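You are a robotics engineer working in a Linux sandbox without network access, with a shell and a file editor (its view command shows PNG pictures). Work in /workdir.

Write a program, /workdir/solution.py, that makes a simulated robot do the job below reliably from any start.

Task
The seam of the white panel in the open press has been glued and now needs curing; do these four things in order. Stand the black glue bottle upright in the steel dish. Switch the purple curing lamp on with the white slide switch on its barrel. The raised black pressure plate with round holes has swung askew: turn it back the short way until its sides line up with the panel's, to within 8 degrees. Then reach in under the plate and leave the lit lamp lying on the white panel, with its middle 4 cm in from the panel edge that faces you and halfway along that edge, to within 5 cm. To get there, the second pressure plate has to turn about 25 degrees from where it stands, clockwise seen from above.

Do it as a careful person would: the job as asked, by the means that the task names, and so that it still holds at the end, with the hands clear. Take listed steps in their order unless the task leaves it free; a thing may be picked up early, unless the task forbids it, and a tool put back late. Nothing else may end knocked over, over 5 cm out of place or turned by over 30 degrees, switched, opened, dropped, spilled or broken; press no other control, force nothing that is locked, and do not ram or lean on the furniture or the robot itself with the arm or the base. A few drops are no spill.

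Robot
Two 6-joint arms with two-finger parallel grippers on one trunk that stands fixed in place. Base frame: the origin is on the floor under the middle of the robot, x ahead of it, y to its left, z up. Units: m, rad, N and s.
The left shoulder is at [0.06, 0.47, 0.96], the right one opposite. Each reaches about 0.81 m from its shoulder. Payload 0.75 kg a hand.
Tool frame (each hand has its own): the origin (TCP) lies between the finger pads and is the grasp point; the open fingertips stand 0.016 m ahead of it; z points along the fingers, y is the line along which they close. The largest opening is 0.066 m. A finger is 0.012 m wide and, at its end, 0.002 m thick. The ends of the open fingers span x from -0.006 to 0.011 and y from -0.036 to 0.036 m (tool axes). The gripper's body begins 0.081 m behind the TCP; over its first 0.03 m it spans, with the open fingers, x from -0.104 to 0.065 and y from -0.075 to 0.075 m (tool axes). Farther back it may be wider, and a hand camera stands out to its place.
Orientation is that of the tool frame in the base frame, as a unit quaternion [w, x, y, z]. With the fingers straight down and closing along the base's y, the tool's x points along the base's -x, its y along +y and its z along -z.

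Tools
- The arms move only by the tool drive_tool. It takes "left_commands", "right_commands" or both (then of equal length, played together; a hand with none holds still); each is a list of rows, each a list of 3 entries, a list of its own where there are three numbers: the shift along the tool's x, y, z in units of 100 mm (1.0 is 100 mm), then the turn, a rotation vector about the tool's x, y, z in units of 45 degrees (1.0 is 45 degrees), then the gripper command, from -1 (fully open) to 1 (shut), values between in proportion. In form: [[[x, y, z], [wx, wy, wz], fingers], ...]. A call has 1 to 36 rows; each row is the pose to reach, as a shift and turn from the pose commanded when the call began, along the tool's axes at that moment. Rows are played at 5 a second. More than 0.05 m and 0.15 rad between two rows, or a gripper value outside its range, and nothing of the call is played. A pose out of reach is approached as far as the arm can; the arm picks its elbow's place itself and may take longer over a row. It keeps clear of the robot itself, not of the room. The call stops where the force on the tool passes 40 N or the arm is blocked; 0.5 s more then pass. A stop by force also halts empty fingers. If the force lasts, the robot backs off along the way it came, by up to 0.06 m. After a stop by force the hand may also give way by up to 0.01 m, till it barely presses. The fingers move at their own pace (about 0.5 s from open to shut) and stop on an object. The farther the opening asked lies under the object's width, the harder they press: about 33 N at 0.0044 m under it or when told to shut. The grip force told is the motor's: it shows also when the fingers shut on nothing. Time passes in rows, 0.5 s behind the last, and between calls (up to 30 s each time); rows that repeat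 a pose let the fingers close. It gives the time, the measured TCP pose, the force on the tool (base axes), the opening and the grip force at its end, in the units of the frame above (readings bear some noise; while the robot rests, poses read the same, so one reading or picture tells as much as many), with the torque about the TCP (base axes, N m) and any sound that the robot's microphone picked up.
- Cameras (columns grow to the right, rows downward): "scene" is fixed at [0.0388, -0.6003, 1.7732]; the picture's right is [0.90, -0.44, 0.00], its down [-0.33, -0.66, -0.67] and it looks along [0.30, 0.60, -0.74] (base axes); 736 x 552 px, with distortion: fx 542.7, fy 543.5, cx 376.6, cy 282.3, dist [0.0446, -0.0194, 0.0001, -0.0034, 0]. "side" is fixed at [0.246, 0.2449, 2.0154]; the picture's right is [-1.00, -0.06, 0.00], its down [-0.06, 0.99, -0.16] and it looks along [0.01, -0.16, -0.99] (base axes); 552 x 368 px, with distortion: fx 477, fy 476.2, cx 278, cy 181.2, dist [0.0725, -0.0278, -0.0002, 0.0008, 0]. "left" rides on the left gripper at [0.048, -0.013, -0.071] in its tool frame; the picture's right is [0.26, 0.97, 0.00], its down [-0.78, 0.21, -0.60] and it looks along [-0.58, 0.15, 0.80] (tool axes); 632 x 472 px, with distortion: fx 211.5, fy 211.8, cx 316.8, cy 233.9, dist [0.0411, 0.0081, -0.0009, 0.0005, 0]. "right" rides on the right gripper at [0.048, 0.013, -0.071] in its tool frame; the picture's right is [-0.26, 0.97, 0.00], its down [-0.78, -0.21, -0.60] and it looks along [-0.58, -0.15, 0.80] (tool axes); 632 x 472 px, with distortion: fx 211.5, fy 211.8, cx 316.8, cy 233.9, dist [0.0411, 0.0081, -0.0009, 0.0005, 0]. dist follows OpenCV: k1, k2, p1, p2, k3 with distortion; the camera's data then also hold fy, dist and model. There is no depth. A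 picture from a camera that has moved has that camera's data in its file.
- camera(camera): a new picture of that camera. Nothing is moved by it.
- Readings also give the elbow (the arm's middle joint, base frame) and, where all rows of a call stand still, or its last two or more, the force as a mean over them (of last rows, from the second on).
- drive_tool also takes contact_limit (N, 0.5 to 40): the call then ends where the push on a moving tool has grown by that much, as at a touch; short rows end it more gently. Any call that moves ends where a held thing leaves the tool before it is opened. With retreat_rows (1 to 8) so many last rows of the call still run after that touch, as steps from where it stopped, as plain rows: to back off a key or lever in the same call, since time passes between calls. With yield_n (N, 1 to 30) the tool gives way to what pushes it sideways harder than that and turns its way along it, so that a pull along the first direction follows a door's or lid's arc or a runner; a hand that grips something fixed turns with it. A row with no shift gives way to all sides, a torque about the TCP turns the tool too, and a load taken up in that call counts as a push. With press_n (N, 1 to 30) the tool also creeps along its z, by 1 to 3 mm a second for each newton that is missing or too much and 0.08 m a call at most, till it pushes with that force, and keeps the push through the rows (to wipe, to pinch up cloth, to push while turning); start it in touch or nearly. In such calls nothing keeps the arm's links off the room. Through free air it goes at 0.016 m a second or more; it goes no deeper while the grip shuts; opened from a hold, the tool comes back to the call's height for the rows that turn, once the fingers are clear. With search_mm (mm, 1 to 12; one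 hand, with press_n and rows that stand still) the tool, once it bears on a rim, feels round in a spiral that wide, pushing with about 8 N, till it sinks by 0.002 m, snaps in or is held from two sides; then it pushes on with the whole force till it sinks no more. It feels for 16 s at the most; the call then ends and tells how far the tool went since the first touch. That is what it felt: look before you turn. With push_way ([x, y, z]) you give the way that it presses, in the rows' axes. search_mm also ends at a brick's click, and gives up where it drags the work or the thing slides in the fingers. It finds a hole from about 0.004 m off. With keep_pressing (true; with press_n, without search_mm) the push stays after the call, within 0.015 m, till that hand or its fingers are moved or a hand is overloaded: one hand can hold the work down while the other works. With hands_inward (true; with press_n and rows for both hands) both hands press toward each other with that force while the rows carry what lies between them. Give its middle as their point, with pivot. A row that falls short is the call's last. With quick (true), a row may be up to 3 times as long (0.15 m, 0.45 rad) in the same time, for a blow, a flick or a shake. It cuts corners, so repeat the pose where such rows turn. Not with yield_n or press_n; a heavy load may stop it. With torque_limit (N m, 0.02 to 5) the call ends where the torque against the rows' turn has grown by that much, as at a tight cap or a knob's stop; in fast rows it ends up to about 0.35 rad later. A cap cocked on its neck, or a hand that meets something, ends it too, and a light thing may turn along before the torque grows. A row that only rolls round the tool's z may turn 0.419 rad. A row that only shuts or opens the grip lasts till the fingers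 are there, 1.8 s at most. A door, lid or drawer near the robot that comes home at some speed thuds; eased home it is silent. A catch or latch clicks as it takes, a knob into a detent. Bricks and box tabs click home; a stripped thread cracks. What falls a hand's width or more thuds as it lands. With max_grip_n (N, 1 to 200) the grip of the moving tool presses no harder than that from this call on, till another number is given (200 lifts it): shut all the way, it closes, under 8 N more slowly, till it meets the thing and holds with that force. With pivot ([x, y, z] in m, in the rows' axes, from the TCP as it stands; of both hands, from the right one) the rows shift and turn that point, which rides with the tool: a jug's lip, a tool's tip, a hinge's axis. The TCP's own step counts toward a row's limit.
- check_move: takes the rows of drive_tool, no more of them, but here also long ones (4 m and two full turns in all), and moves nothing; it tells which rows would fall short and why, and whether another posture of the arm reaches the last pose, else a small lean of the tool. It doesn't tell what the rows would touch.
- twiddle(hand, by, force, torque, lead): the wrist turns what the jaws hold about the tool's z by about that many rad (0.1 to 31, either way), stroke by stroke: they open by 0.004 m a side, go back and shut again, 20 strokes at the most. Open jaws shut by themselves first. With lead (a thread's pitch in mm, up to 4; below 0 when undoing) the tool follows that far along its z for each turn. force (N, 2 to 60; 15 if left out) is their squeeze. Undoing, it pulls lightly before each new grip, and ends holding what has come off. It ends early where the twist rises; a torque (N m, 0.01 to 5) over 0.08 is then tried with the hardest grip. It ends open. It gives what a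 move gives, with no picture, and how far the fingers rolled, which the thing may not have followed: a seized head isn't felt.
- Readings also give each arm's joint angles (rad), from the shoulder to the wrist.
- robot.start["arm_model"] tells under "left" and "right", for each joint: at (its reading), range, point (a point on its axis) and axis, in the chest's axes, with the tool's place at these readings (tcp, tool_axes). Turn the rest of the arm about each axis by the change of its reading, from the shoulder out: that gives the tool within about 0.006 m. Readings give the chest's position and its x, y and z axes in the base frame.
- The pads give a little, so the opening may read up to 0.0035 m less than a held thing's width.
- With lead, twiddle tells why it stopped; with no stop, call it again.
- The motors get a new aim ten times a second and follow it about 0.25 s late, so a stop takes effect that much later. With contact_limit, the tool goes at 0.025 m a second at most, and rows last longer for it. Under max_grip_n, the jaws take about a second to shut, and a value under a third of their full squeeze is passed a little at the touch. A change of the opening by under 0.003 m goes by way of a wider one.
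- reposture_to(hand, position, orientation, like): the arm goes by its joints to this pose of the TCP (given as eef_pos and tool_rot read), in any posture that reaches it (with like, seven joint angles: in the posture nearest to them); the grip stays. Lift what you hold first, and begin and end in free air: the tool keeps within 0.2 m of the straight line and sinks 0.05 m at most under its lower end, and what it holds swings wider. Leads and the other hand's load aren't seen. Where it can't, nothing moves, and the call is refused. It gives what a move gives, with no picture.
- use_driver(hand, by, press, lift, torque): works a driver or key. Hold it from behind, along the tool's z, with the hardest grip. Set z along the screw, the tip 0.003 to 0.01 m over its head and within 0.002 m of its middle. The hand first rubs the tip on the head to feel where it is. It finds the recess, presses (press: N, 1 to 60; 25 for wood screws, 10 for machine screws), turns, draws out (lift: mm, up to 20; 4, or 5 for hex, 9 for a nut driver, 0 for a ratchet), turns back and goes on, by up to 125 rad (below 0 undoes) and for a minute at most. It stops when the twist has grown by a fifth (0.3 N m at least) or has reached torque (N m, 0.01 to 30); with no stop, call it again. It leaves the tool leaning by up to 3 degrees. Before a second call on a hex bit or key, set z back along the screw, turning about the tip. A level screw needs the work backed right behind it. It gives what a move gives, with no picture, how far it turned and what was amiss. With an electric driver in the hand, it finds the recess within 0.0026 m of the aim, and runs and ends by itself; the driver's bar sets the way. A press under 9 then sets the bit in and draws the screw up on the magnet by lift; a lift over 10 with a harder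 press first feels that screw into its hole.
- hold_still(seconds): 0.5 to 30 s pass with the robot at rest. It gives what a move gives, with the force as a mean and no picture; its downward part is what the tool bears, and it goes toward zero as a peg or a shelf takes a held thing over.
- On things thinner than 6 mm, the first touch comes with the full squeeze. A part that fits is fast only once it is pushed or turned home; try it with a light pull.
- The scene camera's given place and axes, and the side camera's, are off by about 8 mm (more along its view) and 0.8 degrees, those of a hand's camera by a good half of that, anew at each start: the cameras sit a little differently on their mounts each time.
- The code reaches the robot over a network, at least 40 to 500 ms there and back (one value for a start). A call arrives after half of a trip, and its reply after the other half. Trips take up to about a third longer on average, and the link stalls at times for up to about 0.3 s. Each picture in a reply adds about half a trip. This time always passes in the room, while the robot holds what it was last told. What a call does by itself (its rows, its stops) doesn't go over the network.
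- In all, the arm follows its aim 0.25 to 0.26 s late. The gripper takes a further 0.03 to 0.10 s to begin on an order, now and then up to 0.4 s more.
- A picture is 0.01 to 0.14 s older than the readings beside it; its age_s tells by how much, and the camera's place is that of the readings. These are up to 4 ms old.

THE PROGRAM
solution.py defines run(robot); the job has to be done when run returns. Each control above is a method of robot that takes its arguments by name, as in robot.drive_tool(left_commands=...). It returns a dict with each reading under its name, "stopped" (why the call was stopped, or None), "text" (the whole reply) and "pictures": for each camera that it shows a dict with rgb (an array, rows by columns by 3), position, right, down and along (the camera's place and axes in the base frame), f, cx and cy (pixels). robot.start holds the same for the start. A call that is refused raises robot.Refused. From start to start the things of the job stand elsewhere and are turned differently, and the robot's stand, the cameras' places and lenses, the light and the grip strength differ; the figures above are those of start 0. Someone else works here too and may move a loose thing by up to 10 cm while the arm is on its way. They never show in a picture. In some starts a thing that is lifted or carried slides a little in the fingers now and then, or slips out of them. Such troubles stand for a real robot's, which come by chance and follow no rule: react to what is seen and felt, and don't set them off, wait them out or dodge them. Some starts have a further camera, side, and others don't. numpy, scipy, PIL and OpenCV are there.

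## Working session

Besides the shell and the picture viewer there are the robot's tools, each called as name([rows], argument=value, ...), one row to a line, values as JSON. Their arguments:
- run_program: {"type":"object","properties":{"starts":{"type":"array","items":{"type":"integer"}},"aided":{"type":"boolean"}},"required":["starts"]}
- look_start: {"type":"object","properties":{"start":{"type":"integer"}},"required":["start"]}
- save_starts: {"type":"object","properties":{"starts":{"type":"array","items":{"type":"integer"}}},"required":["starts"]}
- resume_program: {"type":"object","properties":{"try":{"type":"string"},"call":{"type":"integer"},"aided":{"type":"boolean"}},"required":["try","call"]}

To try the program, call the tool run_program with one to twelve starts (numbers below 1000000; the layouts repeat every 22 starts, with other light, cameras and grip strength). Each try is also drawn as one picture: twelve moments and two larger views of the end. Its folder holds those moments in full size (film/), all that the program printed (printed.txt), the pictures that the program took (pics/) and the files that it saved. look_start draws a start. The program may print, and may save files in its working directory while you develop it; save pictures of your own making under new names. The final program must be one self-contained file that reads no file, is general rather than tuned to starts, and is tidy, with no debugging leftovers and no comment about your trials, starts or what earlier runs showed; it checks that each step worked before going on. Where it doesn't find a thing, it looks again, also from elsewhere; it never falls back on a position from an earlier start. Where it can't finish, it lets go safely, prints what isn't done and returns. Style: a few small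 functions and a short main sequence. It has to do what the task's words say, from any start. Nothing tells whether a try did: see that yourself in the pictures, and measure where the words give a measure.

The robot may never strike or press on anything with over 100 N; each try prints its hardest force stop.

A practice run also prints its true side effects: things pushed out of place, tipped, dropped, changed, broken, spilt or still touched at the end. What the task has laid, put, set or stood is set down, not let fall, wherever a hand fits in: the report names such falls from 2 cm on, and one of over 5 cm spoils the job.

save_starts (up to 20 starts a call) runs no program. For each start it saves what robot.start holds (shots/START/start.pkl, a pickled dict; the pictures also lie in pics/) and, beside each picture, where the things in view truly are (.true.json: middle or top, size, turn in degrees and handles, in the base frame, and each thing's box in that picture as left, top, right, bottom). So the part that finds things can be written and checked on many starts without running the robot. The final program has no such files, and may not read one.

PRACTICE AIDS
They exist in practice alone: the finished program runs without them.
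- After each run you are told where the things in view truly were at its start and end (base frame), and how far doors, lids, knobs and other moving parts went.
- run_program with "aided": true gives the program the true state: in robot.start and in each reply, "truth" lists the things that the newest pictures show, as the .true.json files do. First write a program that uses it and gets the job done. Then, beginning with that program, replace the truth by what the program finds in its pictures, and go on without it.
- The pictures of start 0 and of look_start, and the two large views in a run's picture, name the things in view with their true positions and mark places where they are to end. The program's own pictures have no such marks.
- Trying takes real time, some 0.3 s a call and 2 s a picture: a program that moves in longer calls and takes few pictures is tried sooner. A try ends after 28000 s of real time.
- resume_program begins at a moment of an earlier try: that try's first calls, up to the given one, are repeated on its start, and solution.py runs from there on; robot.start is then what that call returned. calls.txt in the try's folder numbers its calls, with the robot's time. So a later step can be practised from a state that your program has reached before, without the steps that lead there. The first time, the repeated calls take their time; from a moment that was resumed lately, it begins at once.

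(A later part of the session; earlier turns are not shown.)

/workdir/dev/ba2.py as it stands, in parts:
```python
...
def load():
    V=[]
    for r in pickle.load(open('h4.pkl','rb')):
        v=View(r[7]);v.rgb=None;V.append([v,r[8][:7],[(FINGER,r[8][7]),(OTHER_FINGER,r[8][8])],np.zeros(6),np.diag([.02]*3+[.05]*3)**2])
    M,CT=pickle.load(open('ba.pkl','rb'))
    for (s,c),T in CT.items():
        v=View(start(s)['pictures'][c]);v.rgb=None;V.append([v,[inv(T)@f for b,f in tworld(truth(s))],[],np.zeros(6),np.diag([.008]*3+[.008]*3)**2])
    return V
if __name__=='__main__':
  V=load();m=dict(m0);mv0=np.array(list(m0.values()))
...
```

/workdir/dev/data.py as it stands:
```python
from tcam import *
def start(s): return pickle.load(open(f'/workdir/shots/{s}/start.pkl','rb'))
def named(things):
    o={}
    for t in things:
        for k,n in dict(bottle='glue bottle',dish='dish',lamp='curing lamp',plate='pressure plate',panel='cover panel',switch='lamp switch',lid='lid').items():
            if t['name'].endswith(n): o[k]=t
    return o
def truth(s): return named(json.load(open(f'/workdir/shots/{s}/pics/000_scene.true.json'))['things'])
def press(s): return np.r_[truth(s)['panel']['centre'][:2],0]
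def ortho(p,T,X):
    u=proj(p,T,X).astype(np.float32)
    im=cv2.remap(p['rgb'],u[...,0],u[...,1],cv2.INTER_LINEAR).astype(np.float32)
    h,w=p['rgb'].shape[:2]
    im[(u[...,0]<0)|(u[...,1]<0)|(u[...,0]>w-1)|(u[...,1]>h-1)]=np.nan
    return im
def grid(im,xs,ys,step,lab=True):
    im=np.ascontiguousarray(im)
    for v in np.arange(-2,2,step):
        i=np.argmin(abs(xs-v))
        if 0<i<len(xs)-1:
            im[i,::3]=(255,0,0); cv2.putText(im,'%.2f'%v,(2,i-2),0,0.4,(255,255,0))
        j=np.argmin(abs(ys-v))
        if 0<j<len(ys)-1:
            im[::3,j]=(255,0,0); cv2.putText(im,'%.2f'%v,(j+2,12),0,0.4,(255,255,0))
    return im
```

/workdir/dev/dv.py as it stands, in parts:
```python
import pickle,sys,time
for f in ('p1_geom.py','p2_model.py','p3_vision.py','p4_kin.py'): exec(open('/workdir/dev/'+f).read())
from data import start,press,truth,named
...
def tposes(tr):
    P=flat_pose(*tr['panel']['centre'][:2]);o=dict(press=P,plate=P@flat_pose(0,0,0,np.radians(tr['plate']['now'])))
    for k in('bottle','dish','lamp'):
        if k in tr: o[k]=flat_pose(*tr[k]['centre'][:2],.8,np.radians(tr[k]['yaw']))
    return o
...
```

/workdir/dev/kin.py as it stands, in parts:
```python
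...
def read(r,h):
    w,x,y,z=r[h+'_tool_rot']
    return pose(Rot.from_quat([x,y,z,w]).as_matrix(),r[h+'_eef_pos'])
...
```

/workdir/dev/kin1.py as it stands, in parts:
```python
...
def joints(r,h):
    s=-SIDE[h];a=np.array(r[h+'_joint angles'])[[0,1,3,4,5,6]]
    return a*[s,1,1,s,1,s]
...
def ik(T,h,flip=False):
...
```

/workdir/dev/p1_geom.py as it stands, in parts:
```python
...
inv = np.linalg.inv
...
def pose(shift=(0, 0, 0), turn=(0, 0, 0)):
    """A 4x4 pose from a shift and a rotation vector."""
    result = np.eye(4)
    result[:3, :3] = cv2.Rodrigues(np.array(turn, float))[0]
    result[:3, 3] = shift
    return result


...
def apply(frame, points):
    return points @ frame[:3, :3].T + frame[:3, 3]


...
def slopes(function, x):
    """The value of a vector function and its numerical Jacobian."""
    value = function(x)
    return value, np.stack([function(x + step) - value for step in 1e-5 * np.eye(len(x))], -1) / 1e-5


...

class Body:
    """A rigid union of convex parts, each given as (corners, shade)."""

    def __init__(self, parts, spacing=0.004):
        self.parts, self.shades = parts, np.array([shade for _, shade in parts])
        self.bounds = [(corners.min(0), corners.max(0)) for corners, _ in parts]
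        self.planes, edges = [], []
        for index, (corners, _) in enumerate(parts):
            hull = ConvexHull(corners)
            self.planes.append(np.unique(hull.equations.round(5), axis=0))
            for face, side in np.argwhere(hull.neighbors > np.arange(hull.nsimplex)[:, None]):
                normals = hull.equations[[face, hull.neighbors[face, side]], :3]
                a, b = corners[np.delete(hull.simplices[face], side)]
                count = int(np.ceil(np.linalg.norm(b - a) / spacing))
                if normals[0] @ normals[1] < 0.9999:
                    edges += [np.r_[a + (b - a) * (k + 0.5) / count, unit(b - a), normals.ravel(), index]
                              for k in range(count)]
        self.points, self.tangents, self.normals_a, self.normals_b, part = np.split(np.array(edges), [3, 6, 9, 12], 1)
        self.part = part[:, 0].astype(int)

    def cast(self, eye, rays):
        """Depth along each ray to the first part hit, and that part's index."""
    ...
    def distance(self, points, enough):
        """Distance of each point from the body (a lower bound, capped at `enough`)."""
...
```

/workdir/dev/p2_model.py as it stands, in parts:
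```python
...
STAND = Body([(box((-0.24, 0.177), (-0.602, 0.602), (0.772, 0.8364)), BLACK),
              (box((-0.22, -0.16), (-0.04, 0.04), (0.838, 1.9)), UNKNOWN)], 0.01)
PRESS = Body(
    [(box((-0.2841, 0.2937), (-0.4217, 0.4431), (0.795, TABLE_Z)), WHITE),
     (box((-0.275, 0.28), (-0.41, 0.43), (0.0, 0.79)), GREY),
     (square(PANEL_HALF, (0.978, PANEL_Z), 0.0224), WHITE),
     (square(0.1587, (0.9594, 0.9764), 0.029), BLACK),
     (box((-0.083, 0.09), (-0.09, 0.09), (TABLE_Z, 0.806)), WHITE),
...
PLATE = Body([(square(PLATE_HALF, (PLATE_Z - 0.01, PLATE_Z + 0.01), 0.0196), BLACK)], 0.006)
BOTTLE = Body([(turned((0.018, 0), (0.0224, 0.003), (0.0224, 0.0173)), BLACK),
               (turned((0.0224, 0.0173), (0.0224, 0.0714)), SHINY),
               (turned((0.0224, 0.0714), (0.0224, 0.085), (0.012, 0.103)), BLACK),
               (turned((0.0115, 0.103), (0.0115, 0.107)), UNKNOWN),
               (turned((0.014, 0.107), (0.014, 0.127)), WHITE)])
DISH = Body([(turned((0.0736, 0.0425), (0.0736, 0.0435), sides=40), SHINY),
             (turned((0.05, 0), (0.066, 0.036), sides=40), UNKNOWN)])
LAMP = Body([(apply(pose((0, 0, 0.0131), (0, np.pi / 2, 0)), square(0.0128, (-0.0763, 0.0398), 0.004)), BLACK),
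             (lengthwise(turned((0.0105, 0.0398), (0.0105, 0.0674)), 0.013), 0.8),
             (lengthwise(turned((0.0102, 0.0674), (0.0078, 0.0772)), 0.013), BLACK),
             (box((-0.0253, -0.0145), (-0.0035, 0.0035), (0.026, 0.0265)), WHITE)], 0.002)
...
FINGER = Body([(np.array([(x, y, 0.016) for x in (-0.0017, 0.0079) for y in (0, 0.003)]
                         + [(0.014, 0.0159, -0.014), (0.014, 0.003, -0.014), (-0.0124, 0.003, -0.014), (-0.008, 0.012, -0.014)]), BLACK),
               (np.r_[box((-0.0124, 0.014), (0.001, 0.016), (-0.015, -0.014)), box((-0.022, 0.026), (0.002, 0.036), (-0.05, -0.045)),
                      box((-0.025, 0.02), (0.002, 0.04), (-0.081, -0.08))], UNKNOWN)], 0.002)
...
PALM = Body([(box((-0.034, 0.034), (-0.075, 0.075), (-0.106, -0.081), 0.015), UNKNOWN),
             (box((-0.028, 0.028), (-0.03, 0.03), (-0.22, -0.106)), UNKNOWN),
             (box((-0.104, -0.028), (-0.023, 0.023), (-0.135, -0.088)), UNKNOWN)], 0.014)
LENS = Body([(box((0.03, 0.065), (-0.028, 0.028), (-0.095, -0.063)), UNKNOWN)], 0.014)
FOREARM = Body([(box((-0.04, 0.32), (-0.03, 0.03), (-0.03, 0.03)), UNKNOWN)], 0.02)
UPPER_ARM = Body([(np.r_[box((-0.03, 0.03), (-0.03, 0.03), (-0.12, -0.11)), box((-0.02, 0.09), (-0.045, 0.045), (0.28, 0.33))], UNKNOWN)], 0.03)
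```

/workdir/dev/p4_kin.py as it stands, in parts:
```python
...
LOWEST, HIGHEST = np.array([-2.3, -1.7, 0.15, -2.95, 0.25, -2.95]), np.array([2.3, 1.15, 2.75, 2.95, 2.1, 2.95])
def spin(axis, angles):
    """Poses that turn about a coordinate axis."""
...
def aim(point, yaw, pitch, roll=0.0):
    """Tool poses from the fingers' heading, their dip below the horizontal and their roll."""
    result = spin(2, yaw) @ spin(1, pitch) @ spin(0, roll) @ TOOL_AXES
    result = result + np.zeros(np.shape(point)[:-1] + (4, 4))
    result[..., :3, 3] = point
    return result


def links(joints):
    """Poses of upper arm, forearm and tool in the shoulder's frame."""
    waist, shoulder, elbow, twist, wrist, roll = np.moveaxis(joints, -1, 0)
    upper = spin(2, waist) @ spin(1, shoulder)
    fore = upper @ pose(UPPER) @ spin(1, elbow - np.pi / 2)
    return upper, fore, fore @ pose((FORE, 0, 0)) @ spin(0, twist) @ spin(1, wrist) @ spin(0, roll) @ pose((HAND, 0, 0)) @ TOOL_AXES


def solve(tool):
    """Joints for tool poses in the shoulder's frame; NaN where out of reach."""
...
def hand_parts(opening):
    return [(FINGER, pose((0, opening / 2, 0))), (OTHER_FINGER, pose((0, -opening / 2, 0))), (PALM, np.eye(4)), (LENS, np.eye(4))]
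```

View /workdir/m0.png

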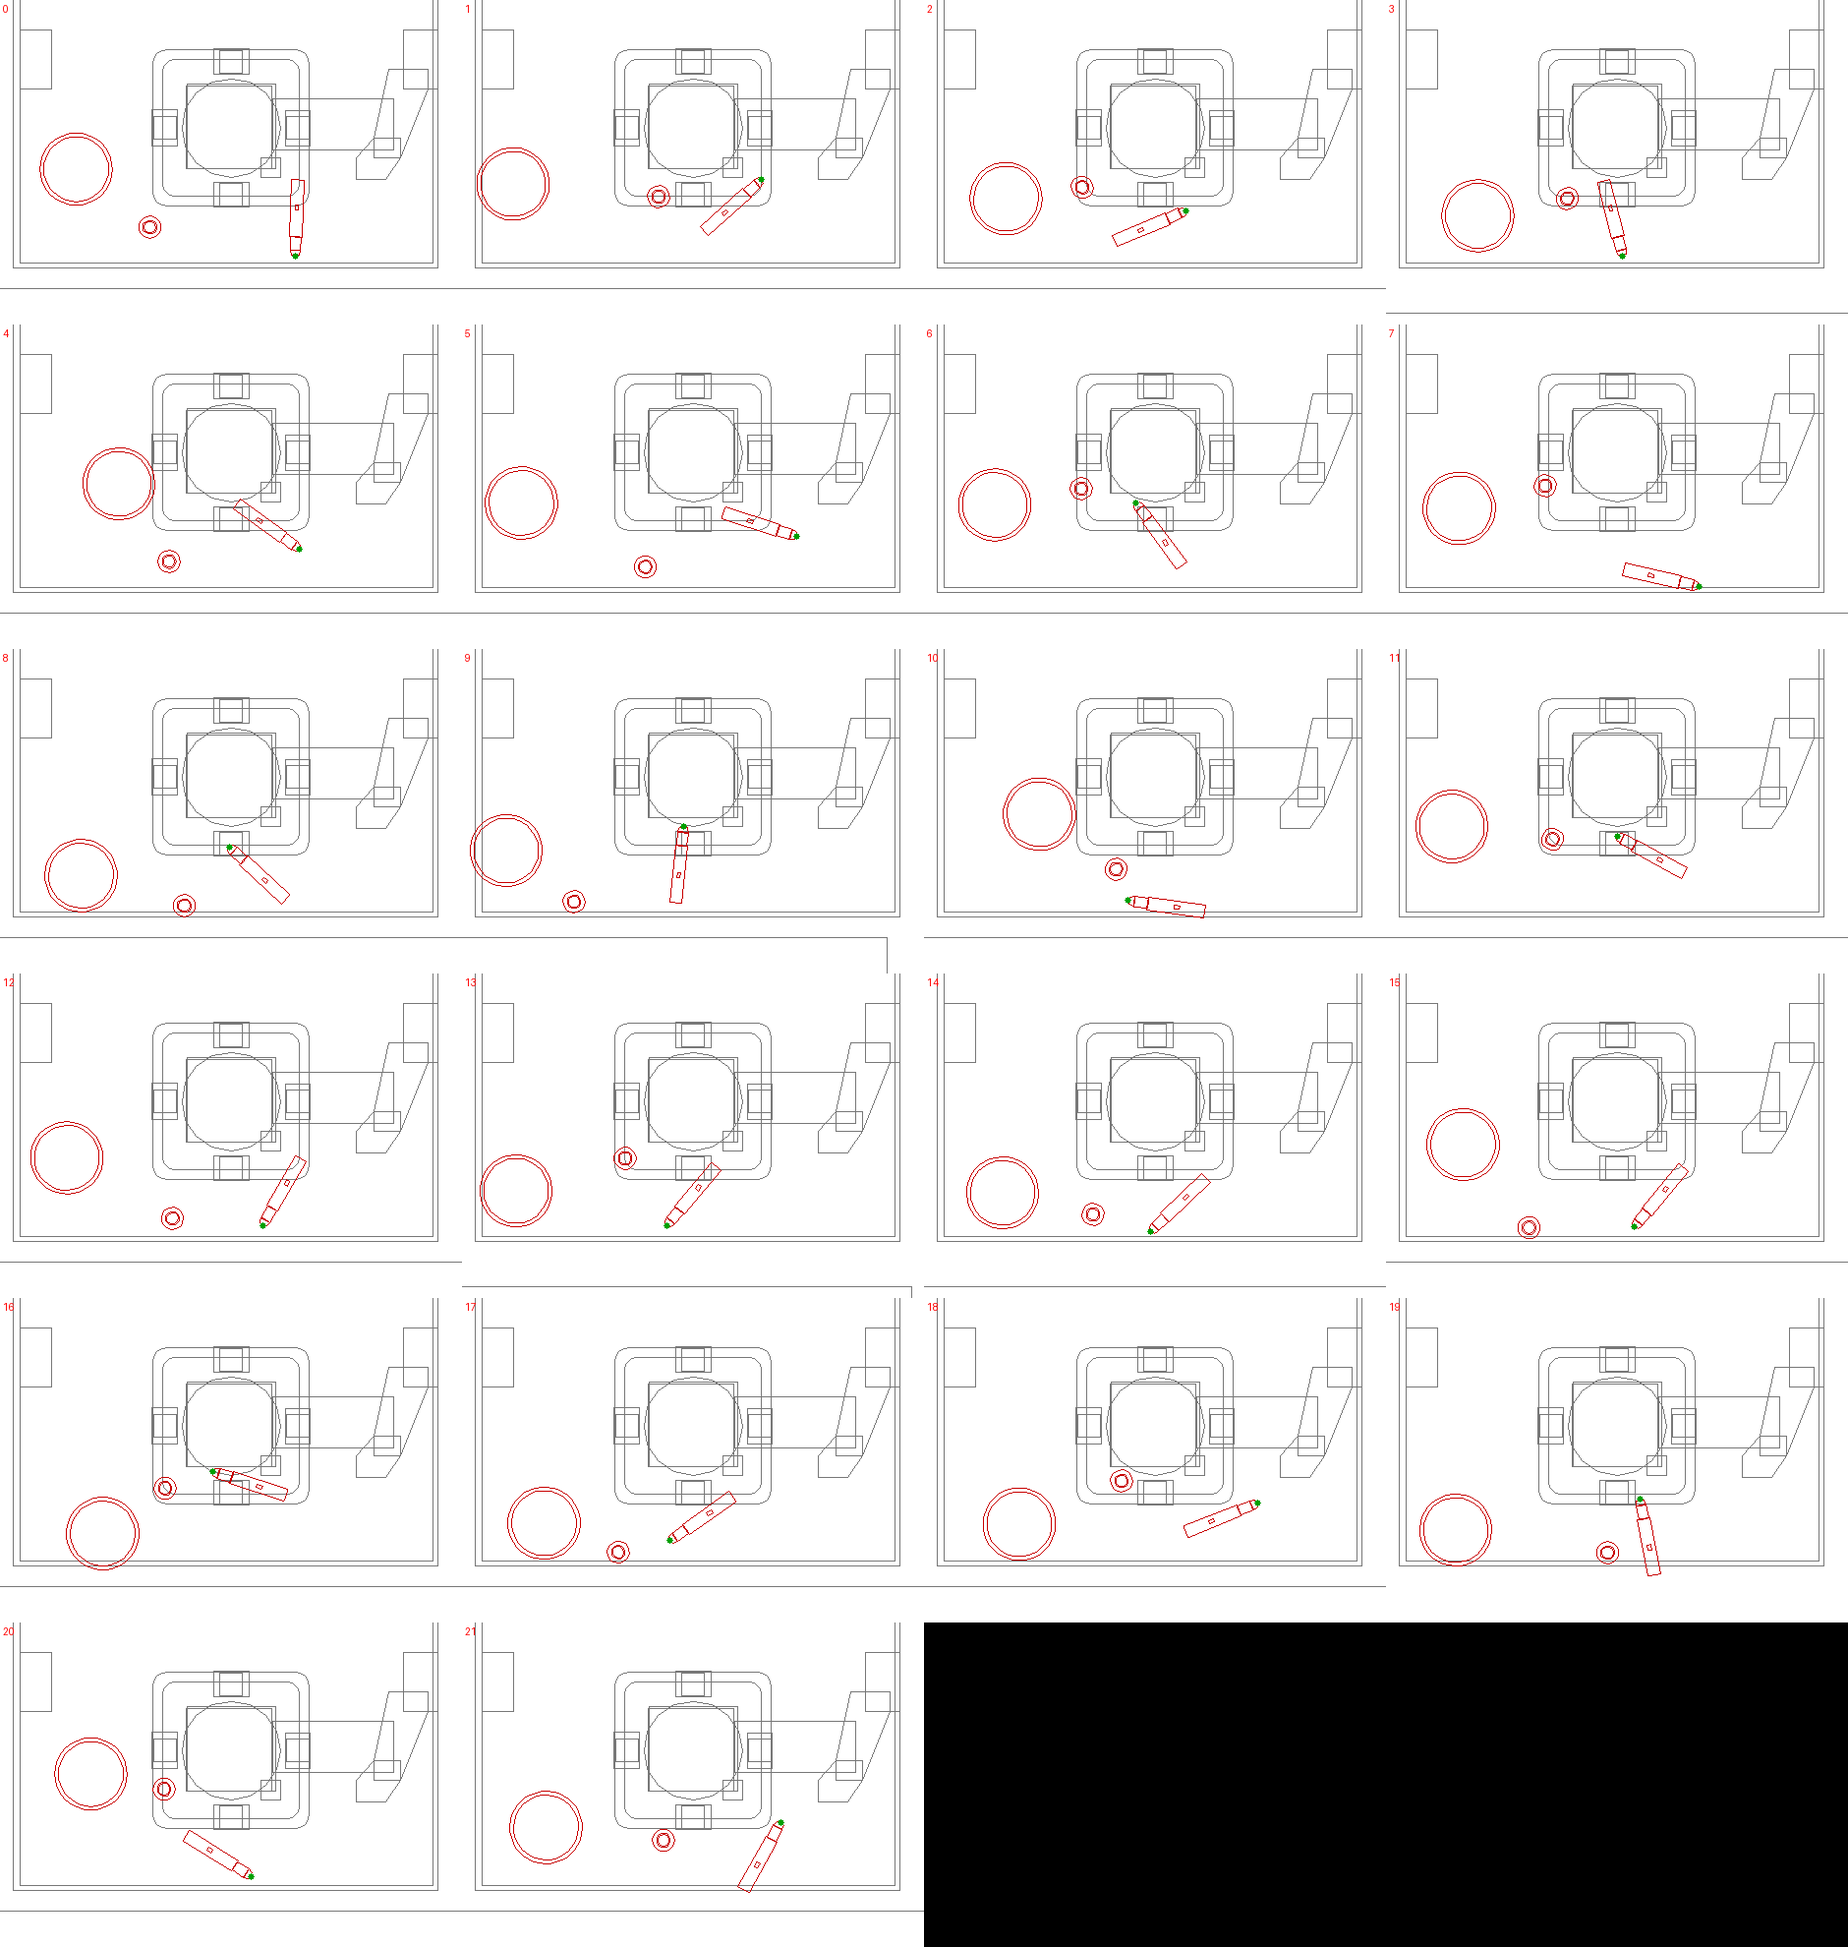

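```bash
cd /workdir/dev; python3 - <<'E'
s=open('p1_geom.py').read()
s=s.replace('''        self.part = part[:, 0].astype(int)
''','''        self.part = part[:, 0].astype(int)
        self.skin = np.vstack([thinned(np.vstack([corners for corners, _ in parts]), 0.004), thinned(self.points, 0.016)])
''')
s=s.replace('''class Body:''','''def thinned(points, cell):
    return points[np.unique(points // cell, axis=0, return_index=True)[1]]


class Body:''')
s=s.replace('''    return points @ frame[:3, :3].T + frame[:3, 3]''','''    return points @ np.swapaxes(frame[..., :3, :3], -1, -2) + frame[..., None, :3, 3]''')
open('p1_geom.py','w').write(s)
E
cat > g1.py <<'E'
from dv import *
print([len(b.skin) for b in(FINGER,PALM,LENS,FOREARM,UPPER_ARM,BOTTLE,LAMP)])
CAP=.03
def gap(points,obst):
    flat=points.reshape(-1,3)
    return np.min([b.distance(apply(inv(f),flat),CAP) for b,f in obst],0).reshape(points.shape[:2]).min(1)
def clear(S,tools,opening,obst,target,floor):
    q=solve(inv(S)@tools);out=np.full(len(q),-1.)
    w=(inv(S)@tools)[:,:3,3]-.2*(inv(S)@tools)[:,:3,2]
    ok=np.flatnonzero(((q>LOWEST)&(q<HIGHEST)).all(1)&(np.hypot(w[:,0],w[:,1])>.11))
    for k in np.array_split(ok,len(ok)//200+1):
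        if not len(k): continue
        u,f,t=[S@a for a in links(q[k])]
        hp=hand_parts(opening)
        soft=apply(t,np.vstack([apply(p,b.skin) for b,p in hp[:2]]));soft[...,2]=soft[...,2].clip(floor+CAP)
        hard=np.concatenate([apply(t,np.vstack([PALM.skin,LENS.skin])),apply(f,FOREARM.skin)],1)
        out[k]=np.minimum(gap(soft,obst),gap(hard,obst+target))
    return out,q
r=np.radians
def grid(*a): return np.array(list(itertools.product(*a))).T
if __name__=='__main__':
  for s in range(22):
    t0=time.time()
    o=tposes(truth(s));P=inv(o['press']);o={k:P@v for k,v in o.items()}
    fix=[(PRESS,np.eye(4)),(PLATE,o['plate']),(STAND,P)]
    line=f'{s} '
    for h,sg in(('left',1),('right',-1)):
        S=P@pose((.06,.47*sg,.96))
        z,yaw,pit,rol=grid([.06,.075],range(-120,91,10),[10,20,30,40,50],[0,180])
        def tl(c): return aim(np.c_[z*0+c[0],z*0+c[1],z+.8],r(yaw),r(pit),r(rol))
        T=tl(o['bottle'][:2,3]);ob=fix+[(DISH,o['dish']),(LAMP,o['lamp'])]
        a,q=clear(S,T,.066,ob,[(BOTTLE,o['bottle'])],.8);a=np.minimum(a,clear(S,T@pose((0,0,-.05)),.066,ob,[(BOTTLE,o['bottle'])],.8)[0])
        b,q2=clear(S,tl(o['dish'][:2,3]),.066,fix+[(LAMP,o['lamp'])],[(DISH,o['dish'])],.8)
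        b=b.reshape(2,-1,5,2).max(1,keepdims=True).repeat(22,1).ravel();c=np.minimum(a,b);i=np.argmax(c)
        line+=f'{h[0]} bottle {c[i]*1000:.0f} ({a.max()*1000:.0f},{b.max()*1000:.0f}) n{(c>.01).sum()} {z[i],yaw[i],pit[i],rol[i]} '.replace('np.float64','')
        x,pit,rol,end,tilt=grid([-.065,-.05,-.03,-.01,.01,.03,.052],[35,42,50,60,75,90],[0,180],[0,180],[-30,-15,0,15,30])
        T=o['lamp']@pose((0,0,.018))@spin(0,r(tilt))@aim(np.c_[x,x*0,x*0],r(end),r(pit),r(rol));ob=fix+[(DISH,o['dish'])]
        a,q=clear(S,T,.05,ob,[(LAMP,o['lamp'])],.8);a=np.minimum(a,clear(S,T@pose((0,0,-.03)),.05,ob,[(LAMP,o['lamp'])],.8)[0])
        line+='lamp '+' '.join('%.0f'%(1000*max(a[abs(tilt)==k].max(),-.099)) for k in(0,15,30));i=np.argmax(a-abs(tilt)*.0005);line+=f' {x[i],pit[i],rol[i],end[i],tilt[i]} | '.replace('np.float64','')
    print(line.replace('(','').replace(')','').replace('.0,',','),round(time.time()-t0,1))
E
python3 g1.py
```

```text
[72, 192, 36, 96, 137, 230, 108]
0 l bottle 30 30,30 n119 0.075, -70, 50, 0.0 lamp -99 30 20 0.052, 75, 180, 180, 15.0 | r bottle -1000 30,-1000 n0 0.06, -120, 10, 0.0 lamp 30 30 23 0.052, 75, 180, 180, 0.0 |  0.2
1 l bottle 9 18,30 n0 0.06, -30, 30, 180.0 lamp 12 14 17 -0.065, 42, 0, 0, 0.0 | r bottle -1000 11,-1000 n0 0.06, -120, 10, 0.0 lamp 12 14 17 -0.065, 42, 0, 0, 0.0 |  0.2
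2 l bottle 13 22,30 n5 0.075, -30, 30, 0.0 lamp 19 22 16 -0.065, 60, 0, 0, 0.0 | r bottle -1000 16,-1000 n0 0.06, -120, 10, 0.0 lamp 9 22 15 -0.05, 75, 0, 0, 15.0 |  0.2
3 l bottle 14 25,30 n5 0.075, -20, 30, 0.0 lamp 24 30 23 0.052, 75, 180, 180, 0.0 | r bottle -1000 3,-1000 n0 0.06, -120, 10, 0.0 lamp 24 30 23 0.052, 75, 180, 180, 0.0 |  0.2
4 l bottle 30 30,30 n116 0.075, -40, 50, 0.0 lamp -32 -7 6 0.03, 75, 180, 180, 30.0 | r bottle -1000 30,-1000 n0 0.06, -120, 10, 0.0 lamp -5 20 18 0.052, 60, 180, 180, 15.0 |  0.2
5 l bottle 30 30,30 n109 0.075, -40, 50, 0.0 lamp -8 -5 -5 0.03, 60, 0, 0, 0.0 | r bottle -1000 30,-1000 n0 0.06, -120, 10, 0.0 lamp 5 3 28 0.052, 75, 180, 180, 30.0 |  0.2
6 l bottle 14 15,30 n3 0.075, -70, 30, 0.0 lamp -99 -12 19 -0.05, 75, 180, 0, -30.0 | r bottle -2 0,3 n0 0.075, 10, 10, 0.0 lamp 14 21 19 -0.065, 75, 180, 0, 0.0 |  0.2
7 l bottle 11 11,30 n2 0.075, -70, 30, 0.0 lamp 14 16 7 0.03, 60, 0, 0, 0.0 | r bottle -1000 -1,-1000 n0 0.06, -120, 10, 0.0 lamp 20 23 25 0.01, 90, 0, 180, 0.0 |  0.2
8 l bottle 30 30,30 n110 0.075, -40, 50, 0.0 lamp 10 25 18 -0.03, 75, 180, 0, -15.0 | r bottle -1000 30,-1000 n0 0.06, -120, 10, 0.0 lamp 24 25 19 -0.05, 75, 180, 0, 0.0 |  0.2
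9 l bottle 30 30,30 n108 0.075, -120, 50, 0.0 lamp -99 -99 20 -0.065, 75, 180, 0, -30.0 | r bottle 30 30,30 n77 0.075, -30, 50, 0.0 lamp 30 30 20 -0.065, 75, 180, 0, 0.0 |  0.2
10 l bottle 22 30,30 n53 0.075, -40, 40, 0.0 lamp 19 13 -1 0.03, 90, 0, 0, 0.0 | r bottle -1000 26,-1000 n0 0.06, -120, 10, 0.0 lamp 19 19 19 0.03, 90, 0, 0, 0.0 |  0.2
11 l bottle 14 26,30 n11 0.075, -80, 30, 0.0 lamp -41 -11 1 -0.065, 75, 0, 180, -30.0 | r bottle -1000 22,-1000 n0 0.06, -120, 10, 0.0 lamp 19 17 23 -0.065, 50, 180, 0, 0.0 |  0.2
12 l bottle 30 30,30 n122 0.075, -40, 50, 0.0 lamp 28 27 7 0.052, 75, 180, 180, 0.0 | r bottle -1000 30,-1000 n0 0.06, -120, 10, 0.0 lamp 28 27 22 0.052, 75, 180, 180, 0.0 |  0.2
13 l bottle 14 22,30 n4 0.075, -100, 30, 0.0 lamp 24 30 10 0.052, 50, 0, 180, 0.0 | r bottle 8 22,30 n0 0.075, -20, 20, 0.0 lamp 24 30 30 0.052, 50, 0, 180, 0.0 |  0.2
14 l bottle 30 30,30 n118 0.075, -30, 50, 0.0 lamp 30 30 30 0.052, 60, 0, 180, 0.0 | r bottle -1000 30,-1000 n0 0.06, -120, 10, 0.0 lamp 30 30 30 0.052, 60, 0, 180, 0.0 |  0.2
15 l bottle 30 30,30 n151 0.075, -120, 50, 0.0 lamp 25 19 16 0.052, 75, 180, 180, 0.0 | r bottle -1000 30,-1000 n0 0.06, -120, 10, 0.0 lamp 25 23 23 0.052, 75, 180, 180, 0.0 |  0.2
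16 l bottle 12 22,30 n2 0.075, -10, 30, 0.0 lamp -41 -11 -8 -0.05, 75, 0, 180, -15.0 | r bottle 8 17,26 n0 0.075, 10, 20, 0.0 lamp 4 1 6 -0.065, 50, 180, 0, 0.0 |  0.2
17 l bottle 30 30,30 n122 0.075, -100, 50, 0.0 lamp 12 18 14 0.052, 60, 180, 180, 0.0 | r bottle -1000 30,-1000 n0 0.06, -120, 10, 0.0 lamp 10 18 14 0.052, 75, 0, 180, -15.0 |  0.2
18 l bottle 3 6,30 n0 0.075, -30, 10, 0.0 lamp 3 15 17 -0.05, 60, 180, 0, 15.0 | r bottle -1000 2,-1000 n0 0.06, -120, 10, 0.0 lamp 4 17 22 0.01, 50, 0, 180, 15.0 |  0.2
19 l bottle 30 30,30 n85 0.075, -80, 50, 0.0 lamp -99 -99 -99 -0.065, 35, 0, 0, 0.0 | r bottle 3 30,3 n0 0.075, -40, 10, 0.0 lamp 30 30 30 -0.065, 75, 0, 0, 0.0 |  0.1
20 l bottle 7 7,30 n0 0.075, -70, 30, 0.0 lamp -0 16 18 0.03, 90, 180, 180, 15.0 | r bottle 0 0,8 n0 0.06, -10, 10, 0.0 lamp 18 19 18 0.052, 75, 0, 180, 0.0 |  0.2
21 l bottle 22 29,30 n43 0.075, -30, 40, 0.0 lamp 18 27 24 -0.03, 75, 180, 0, -15.0 | r bottle -1000 26,-1000 n0 0.06, -120, 10, 0.0 lamp 26 30 27 -0.01, 75, 180, 0, 0.0 |  0.2
```

```bash
cd /workdir/dev; cat > o4.py <<'E'
from dv import *
R=pickle.load(open('h4.pkl','rb'))
for i,r in enumerate(R):
    c=inv(r[8][0]);
    if c[2,3]<1.075 and abs(c[2,2])<.8 and c[2,2]<0: print(i,r[0],r[1],c[:3,3].round(2),c[:3,2].round(2),round(r[6],2))
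E
python3 o4.py
```

```text
3 0 left [-0.36  0.02  1.05] [ 0.9  -0.11 -0.43] 0.53
4 0 left [-0.3   0.28  1.02] [ 0.58 -0.72 -0.38] 0.61
6 0 left [-0.34  0.21  1.06] [ 0.8  -0.28 -0.53] 0.56
17 0 right [-0.38 -0.01  1.06] [ 0.94  0.21 -0.28] 0.48
18 0 right [-0.31 -0.28  1.03] [ 0.58  0.74 -0.34] 0.51
20 0 right [-0.35 -0.2   1.07] [ 0.85  0.33 -0.41] 0.57
24 0 right [-0.32 -0.21  1.07] [ 0.49  0.35 -0.8 ] 0.6
30 0 left [-0.33  0.27  1.01] [ 0.66 -0.66 -0.36] 0.6
31 0 left [-0.22  0.33  0.98] [ 0.64 -0.68 -0.35] 0.62
32 0 left [-0.19  0.37  1.01] [ 0.67 -0.74 -0.08] 0.66
33 0 left [-0.33  0.13  1.  ] [ 0.7  -0.57 -0.43] 0.5
37 0 right [-0.3  -0.27  0.99] [ 0.62  0.72 -0.32] 0.44
38 0 right [-0.35 -0.09  1.01] [ 0.79  0.51 -0.33] 0.49
39 0 right [-0.27 -0.12  0.97] [ 0.78 -0.12 -0.62] 0.62
40 0 right [-0.26 -0.11  0.96] [ 0.72 -0.14 -0.68] 0.54
45 2 left [-0.38  0.01  1.06] [ 0.9  -0.13 -0.42] 0.6
46 2 left [-0.31  0.28  1.04] [ 0.6  -0.7  -0.38] 0.56
48 2 left [-0.35  0.2   1.07] [ 0.81 -0.28 -0.51] 0.55
59 2 right [-0.37 -0.02  1.07] [ 0.91  0.17 -0.39] 0.47
60 2 right [-0.31 -0.28  1.03] [ 0.56  0.74 -0.36] 0.54
62 2 right [-0.34 -0.21  1.07] [ 0.82  0.31 -0.49] 0.48
73 9 left [-0.31  0.28  1.01] [ 0.61 -0.72 -0.34] 0.57
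75 9 left [-0.35  0.2   1.05] [ 0.82 -0.29 -0.49] 0.47
85 9 right [-0.39 -0.02  1.07] [ 0.89  0.13 -0.43] 0.46
86 9 right [-0.31 -0.29  1.03] [ 0.61  0.73 -0.32] 0.67
92 9 right [-0.32 -0.28  1.  ] [ 0.43  0.59 -0.68] 0.54
93 9 right [-0.3  -0.2   1.05] [ 0.11  0.65 -0.75] 0.58
94 9 right [-0.37 -0.22  1.03] [ 0.6  -0.09 -0.8 ] 0.63
95 9 right [-0.33 -0.45  1.01] [ 0.49  0.75 -0.45] 0.58
```

```bash
cd /workdir/dev; cat > fr.py <<'E'
from dv import *
np.set_printoptions(precision=4,suppress=True,linewidth=160)
def feats(q):
    def hs(q):
        u,f,t=links(q);return np.array([f[2,3],(t@pose((0,0,-.2)))[2,3],t[2,2],t[2,0]])
    return slopes(hs,q)[1].T
D=[]
for s in (0,2,9):
    st,L=pickle.load(open(f'../runs/004_start{s}/log.pkl','rb'))
    for h in('left','right'):
        prev=None;rows=[]
        for hh,T,r,c in L:
            if hh!=h: continue
            qc=kin.ik(T,h);q=kin.joints(r,h)
            if prev is not None and abs(q-qc).max()<.08: rows.append((q-qc,qc-prev,feats(q),q))
            prev=qc
        D.append((s,h,rows))
for j in range(6):
    print('joint',j)
    al=[]
    for s,h,rows in D:
        R=[r for r in rows if abs(r[1][j])>.05]
        y=np.array([r[0][j] for r in R]);sg=np.array([-np.sign(r[1][j]) for r in R]);F=np.array([r[2][j] for r in R])
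        g=F@[.5,1,.06,0]
        A=np.c_[sg,g] if j else sg[:,None]
        x=np.linalg.lstsq(A,y,rcond=None)[0];print('  ',s,h,len(R),x,'res',(y-A@x).std().round(4),abs(y-A@x).max().round(4))
        al.append(np.c_[y,sg,F,sg*abs(g)])
    al=np.vstack(al);x=np.linalg.lstsq(al[:,1:],al[:,0],rcond=1e-3)[0];print('  all',x,(al[:,0]-al[:,1:]@x).std().round(4))
E
python3 fr.py
```

```text
joint 0
   0 left 13 [0.0021] res 0.0042 0.0124
   0 right 13 [0.0024] res 0.0031 0.0079
   2 left 10 [0.0022] res 0.0026 0.0077
   2 right 13 [0.0012] res 0.0048 0.0139
   9 left 7 [0.0032] res 0.0024 0.0062
   9 right 9 [0.0023] res 0.0061 0.0158
  all [0.0021 0.     0.     0.     0.     0.    ] 0.0056
joint 1
   0 left 12 [ 0.0162 -0.0465] res 0.0024 0.0048
   0 right 12 [ 0.0159 -0.0384] res 0.003 0.0048
   2 left 12 [ 0.0172 -0.0305] res 0.0025 0.0051
   2 right 12 [ 0.0119 -0.0286] res 0.0022 0.0034
   9 left 10 [ 0.0135 -0.0453] res 0.009 0.0205
   9 right 8 [ 0.0066 -0.0069] res 0.0027 0.0055
  all [ 0.0111 -0.037  -0.0343 -0.0061 -0.0019  0.0103] 0.005
joint 2
   0 left 12 [ 0.0072 -0.0095] res 0.0032 0.0055
   0 right 12 [ 0.0098 -0.0188] res 0.0034 0.0053
   2 left 12 [ 0.0085 -0.0185] res 0.0025 0.0042
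   2 right 12 [ 0.0091 -0.0244] res 0.002 0.0042
   9 left 11 [-0.0016  0.0224] res 0.0168 0.0421
   9 right 9 [ 0.0075 -0.012 ] res 0.002 0.0033
  all [-0.0316  0.     -0.0095 -0.0003  0.0025  0.1261] 0.0086
joint 3
   0 left 13 [0.0039 0.3795] res 0.0096 0.0269
   0 right 13 [0.0035 0.2558] res 0.0073 0.0213
   2 left 13 [0.0029 0.2576] res 0.0066 0.0178
   2 right 12 [0.0027 0.3209] res 0.0083 0.0181
   9 left 10 [0.0075 0.2687] res 0.0072 0.0138
   9 right 9 [0.     0.0056] res 0.0036 0.0105
  all [ 0.0016 -0.      0.      0.0182 -0.0025  0.1342] 0.0092
joint 4
   0 left 10 [ 0.0052 -0.1285] res 0.004 0.0134
   0 right 10 [ 0.0051 -0.0997] res 0.0032 0.0071
   2 left 12 [ 0.0044 -0.0556] res 0.0027 0.0068
   2 right 11 [0.0044 0.025 ] res 0.0035 0.0097
   9 left 10 [ 0.0024 -0.3951] res 0.0092 0.0196
   9 right 7 [ 0.0012 -0.3013] res 0.007 0.0106
  all [ 0.0012 -0.      0.     -0.0063 -0.0017  0.1992] 0.0058
joint 5
   0 left 12 [0.0038 0.    ] res 0.0047 0.0162
   0 right 12 [0.0053 0.    ] res 0.0051 0.0123
   2 left 12 [0.006 0.   ] res 0.0028 0.0119
   2 right 11 [0.0018 0.    ] res 0.0044 0.0127
   9 left 10 [0.0074 0.    ] res 0.0065 0.0117
   9 right 7 [0.0061 0.    ] res 0.0047 0.0114
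  all [0.0065 0.     0.     0.     0.0131 0.    ] 0.0066
```

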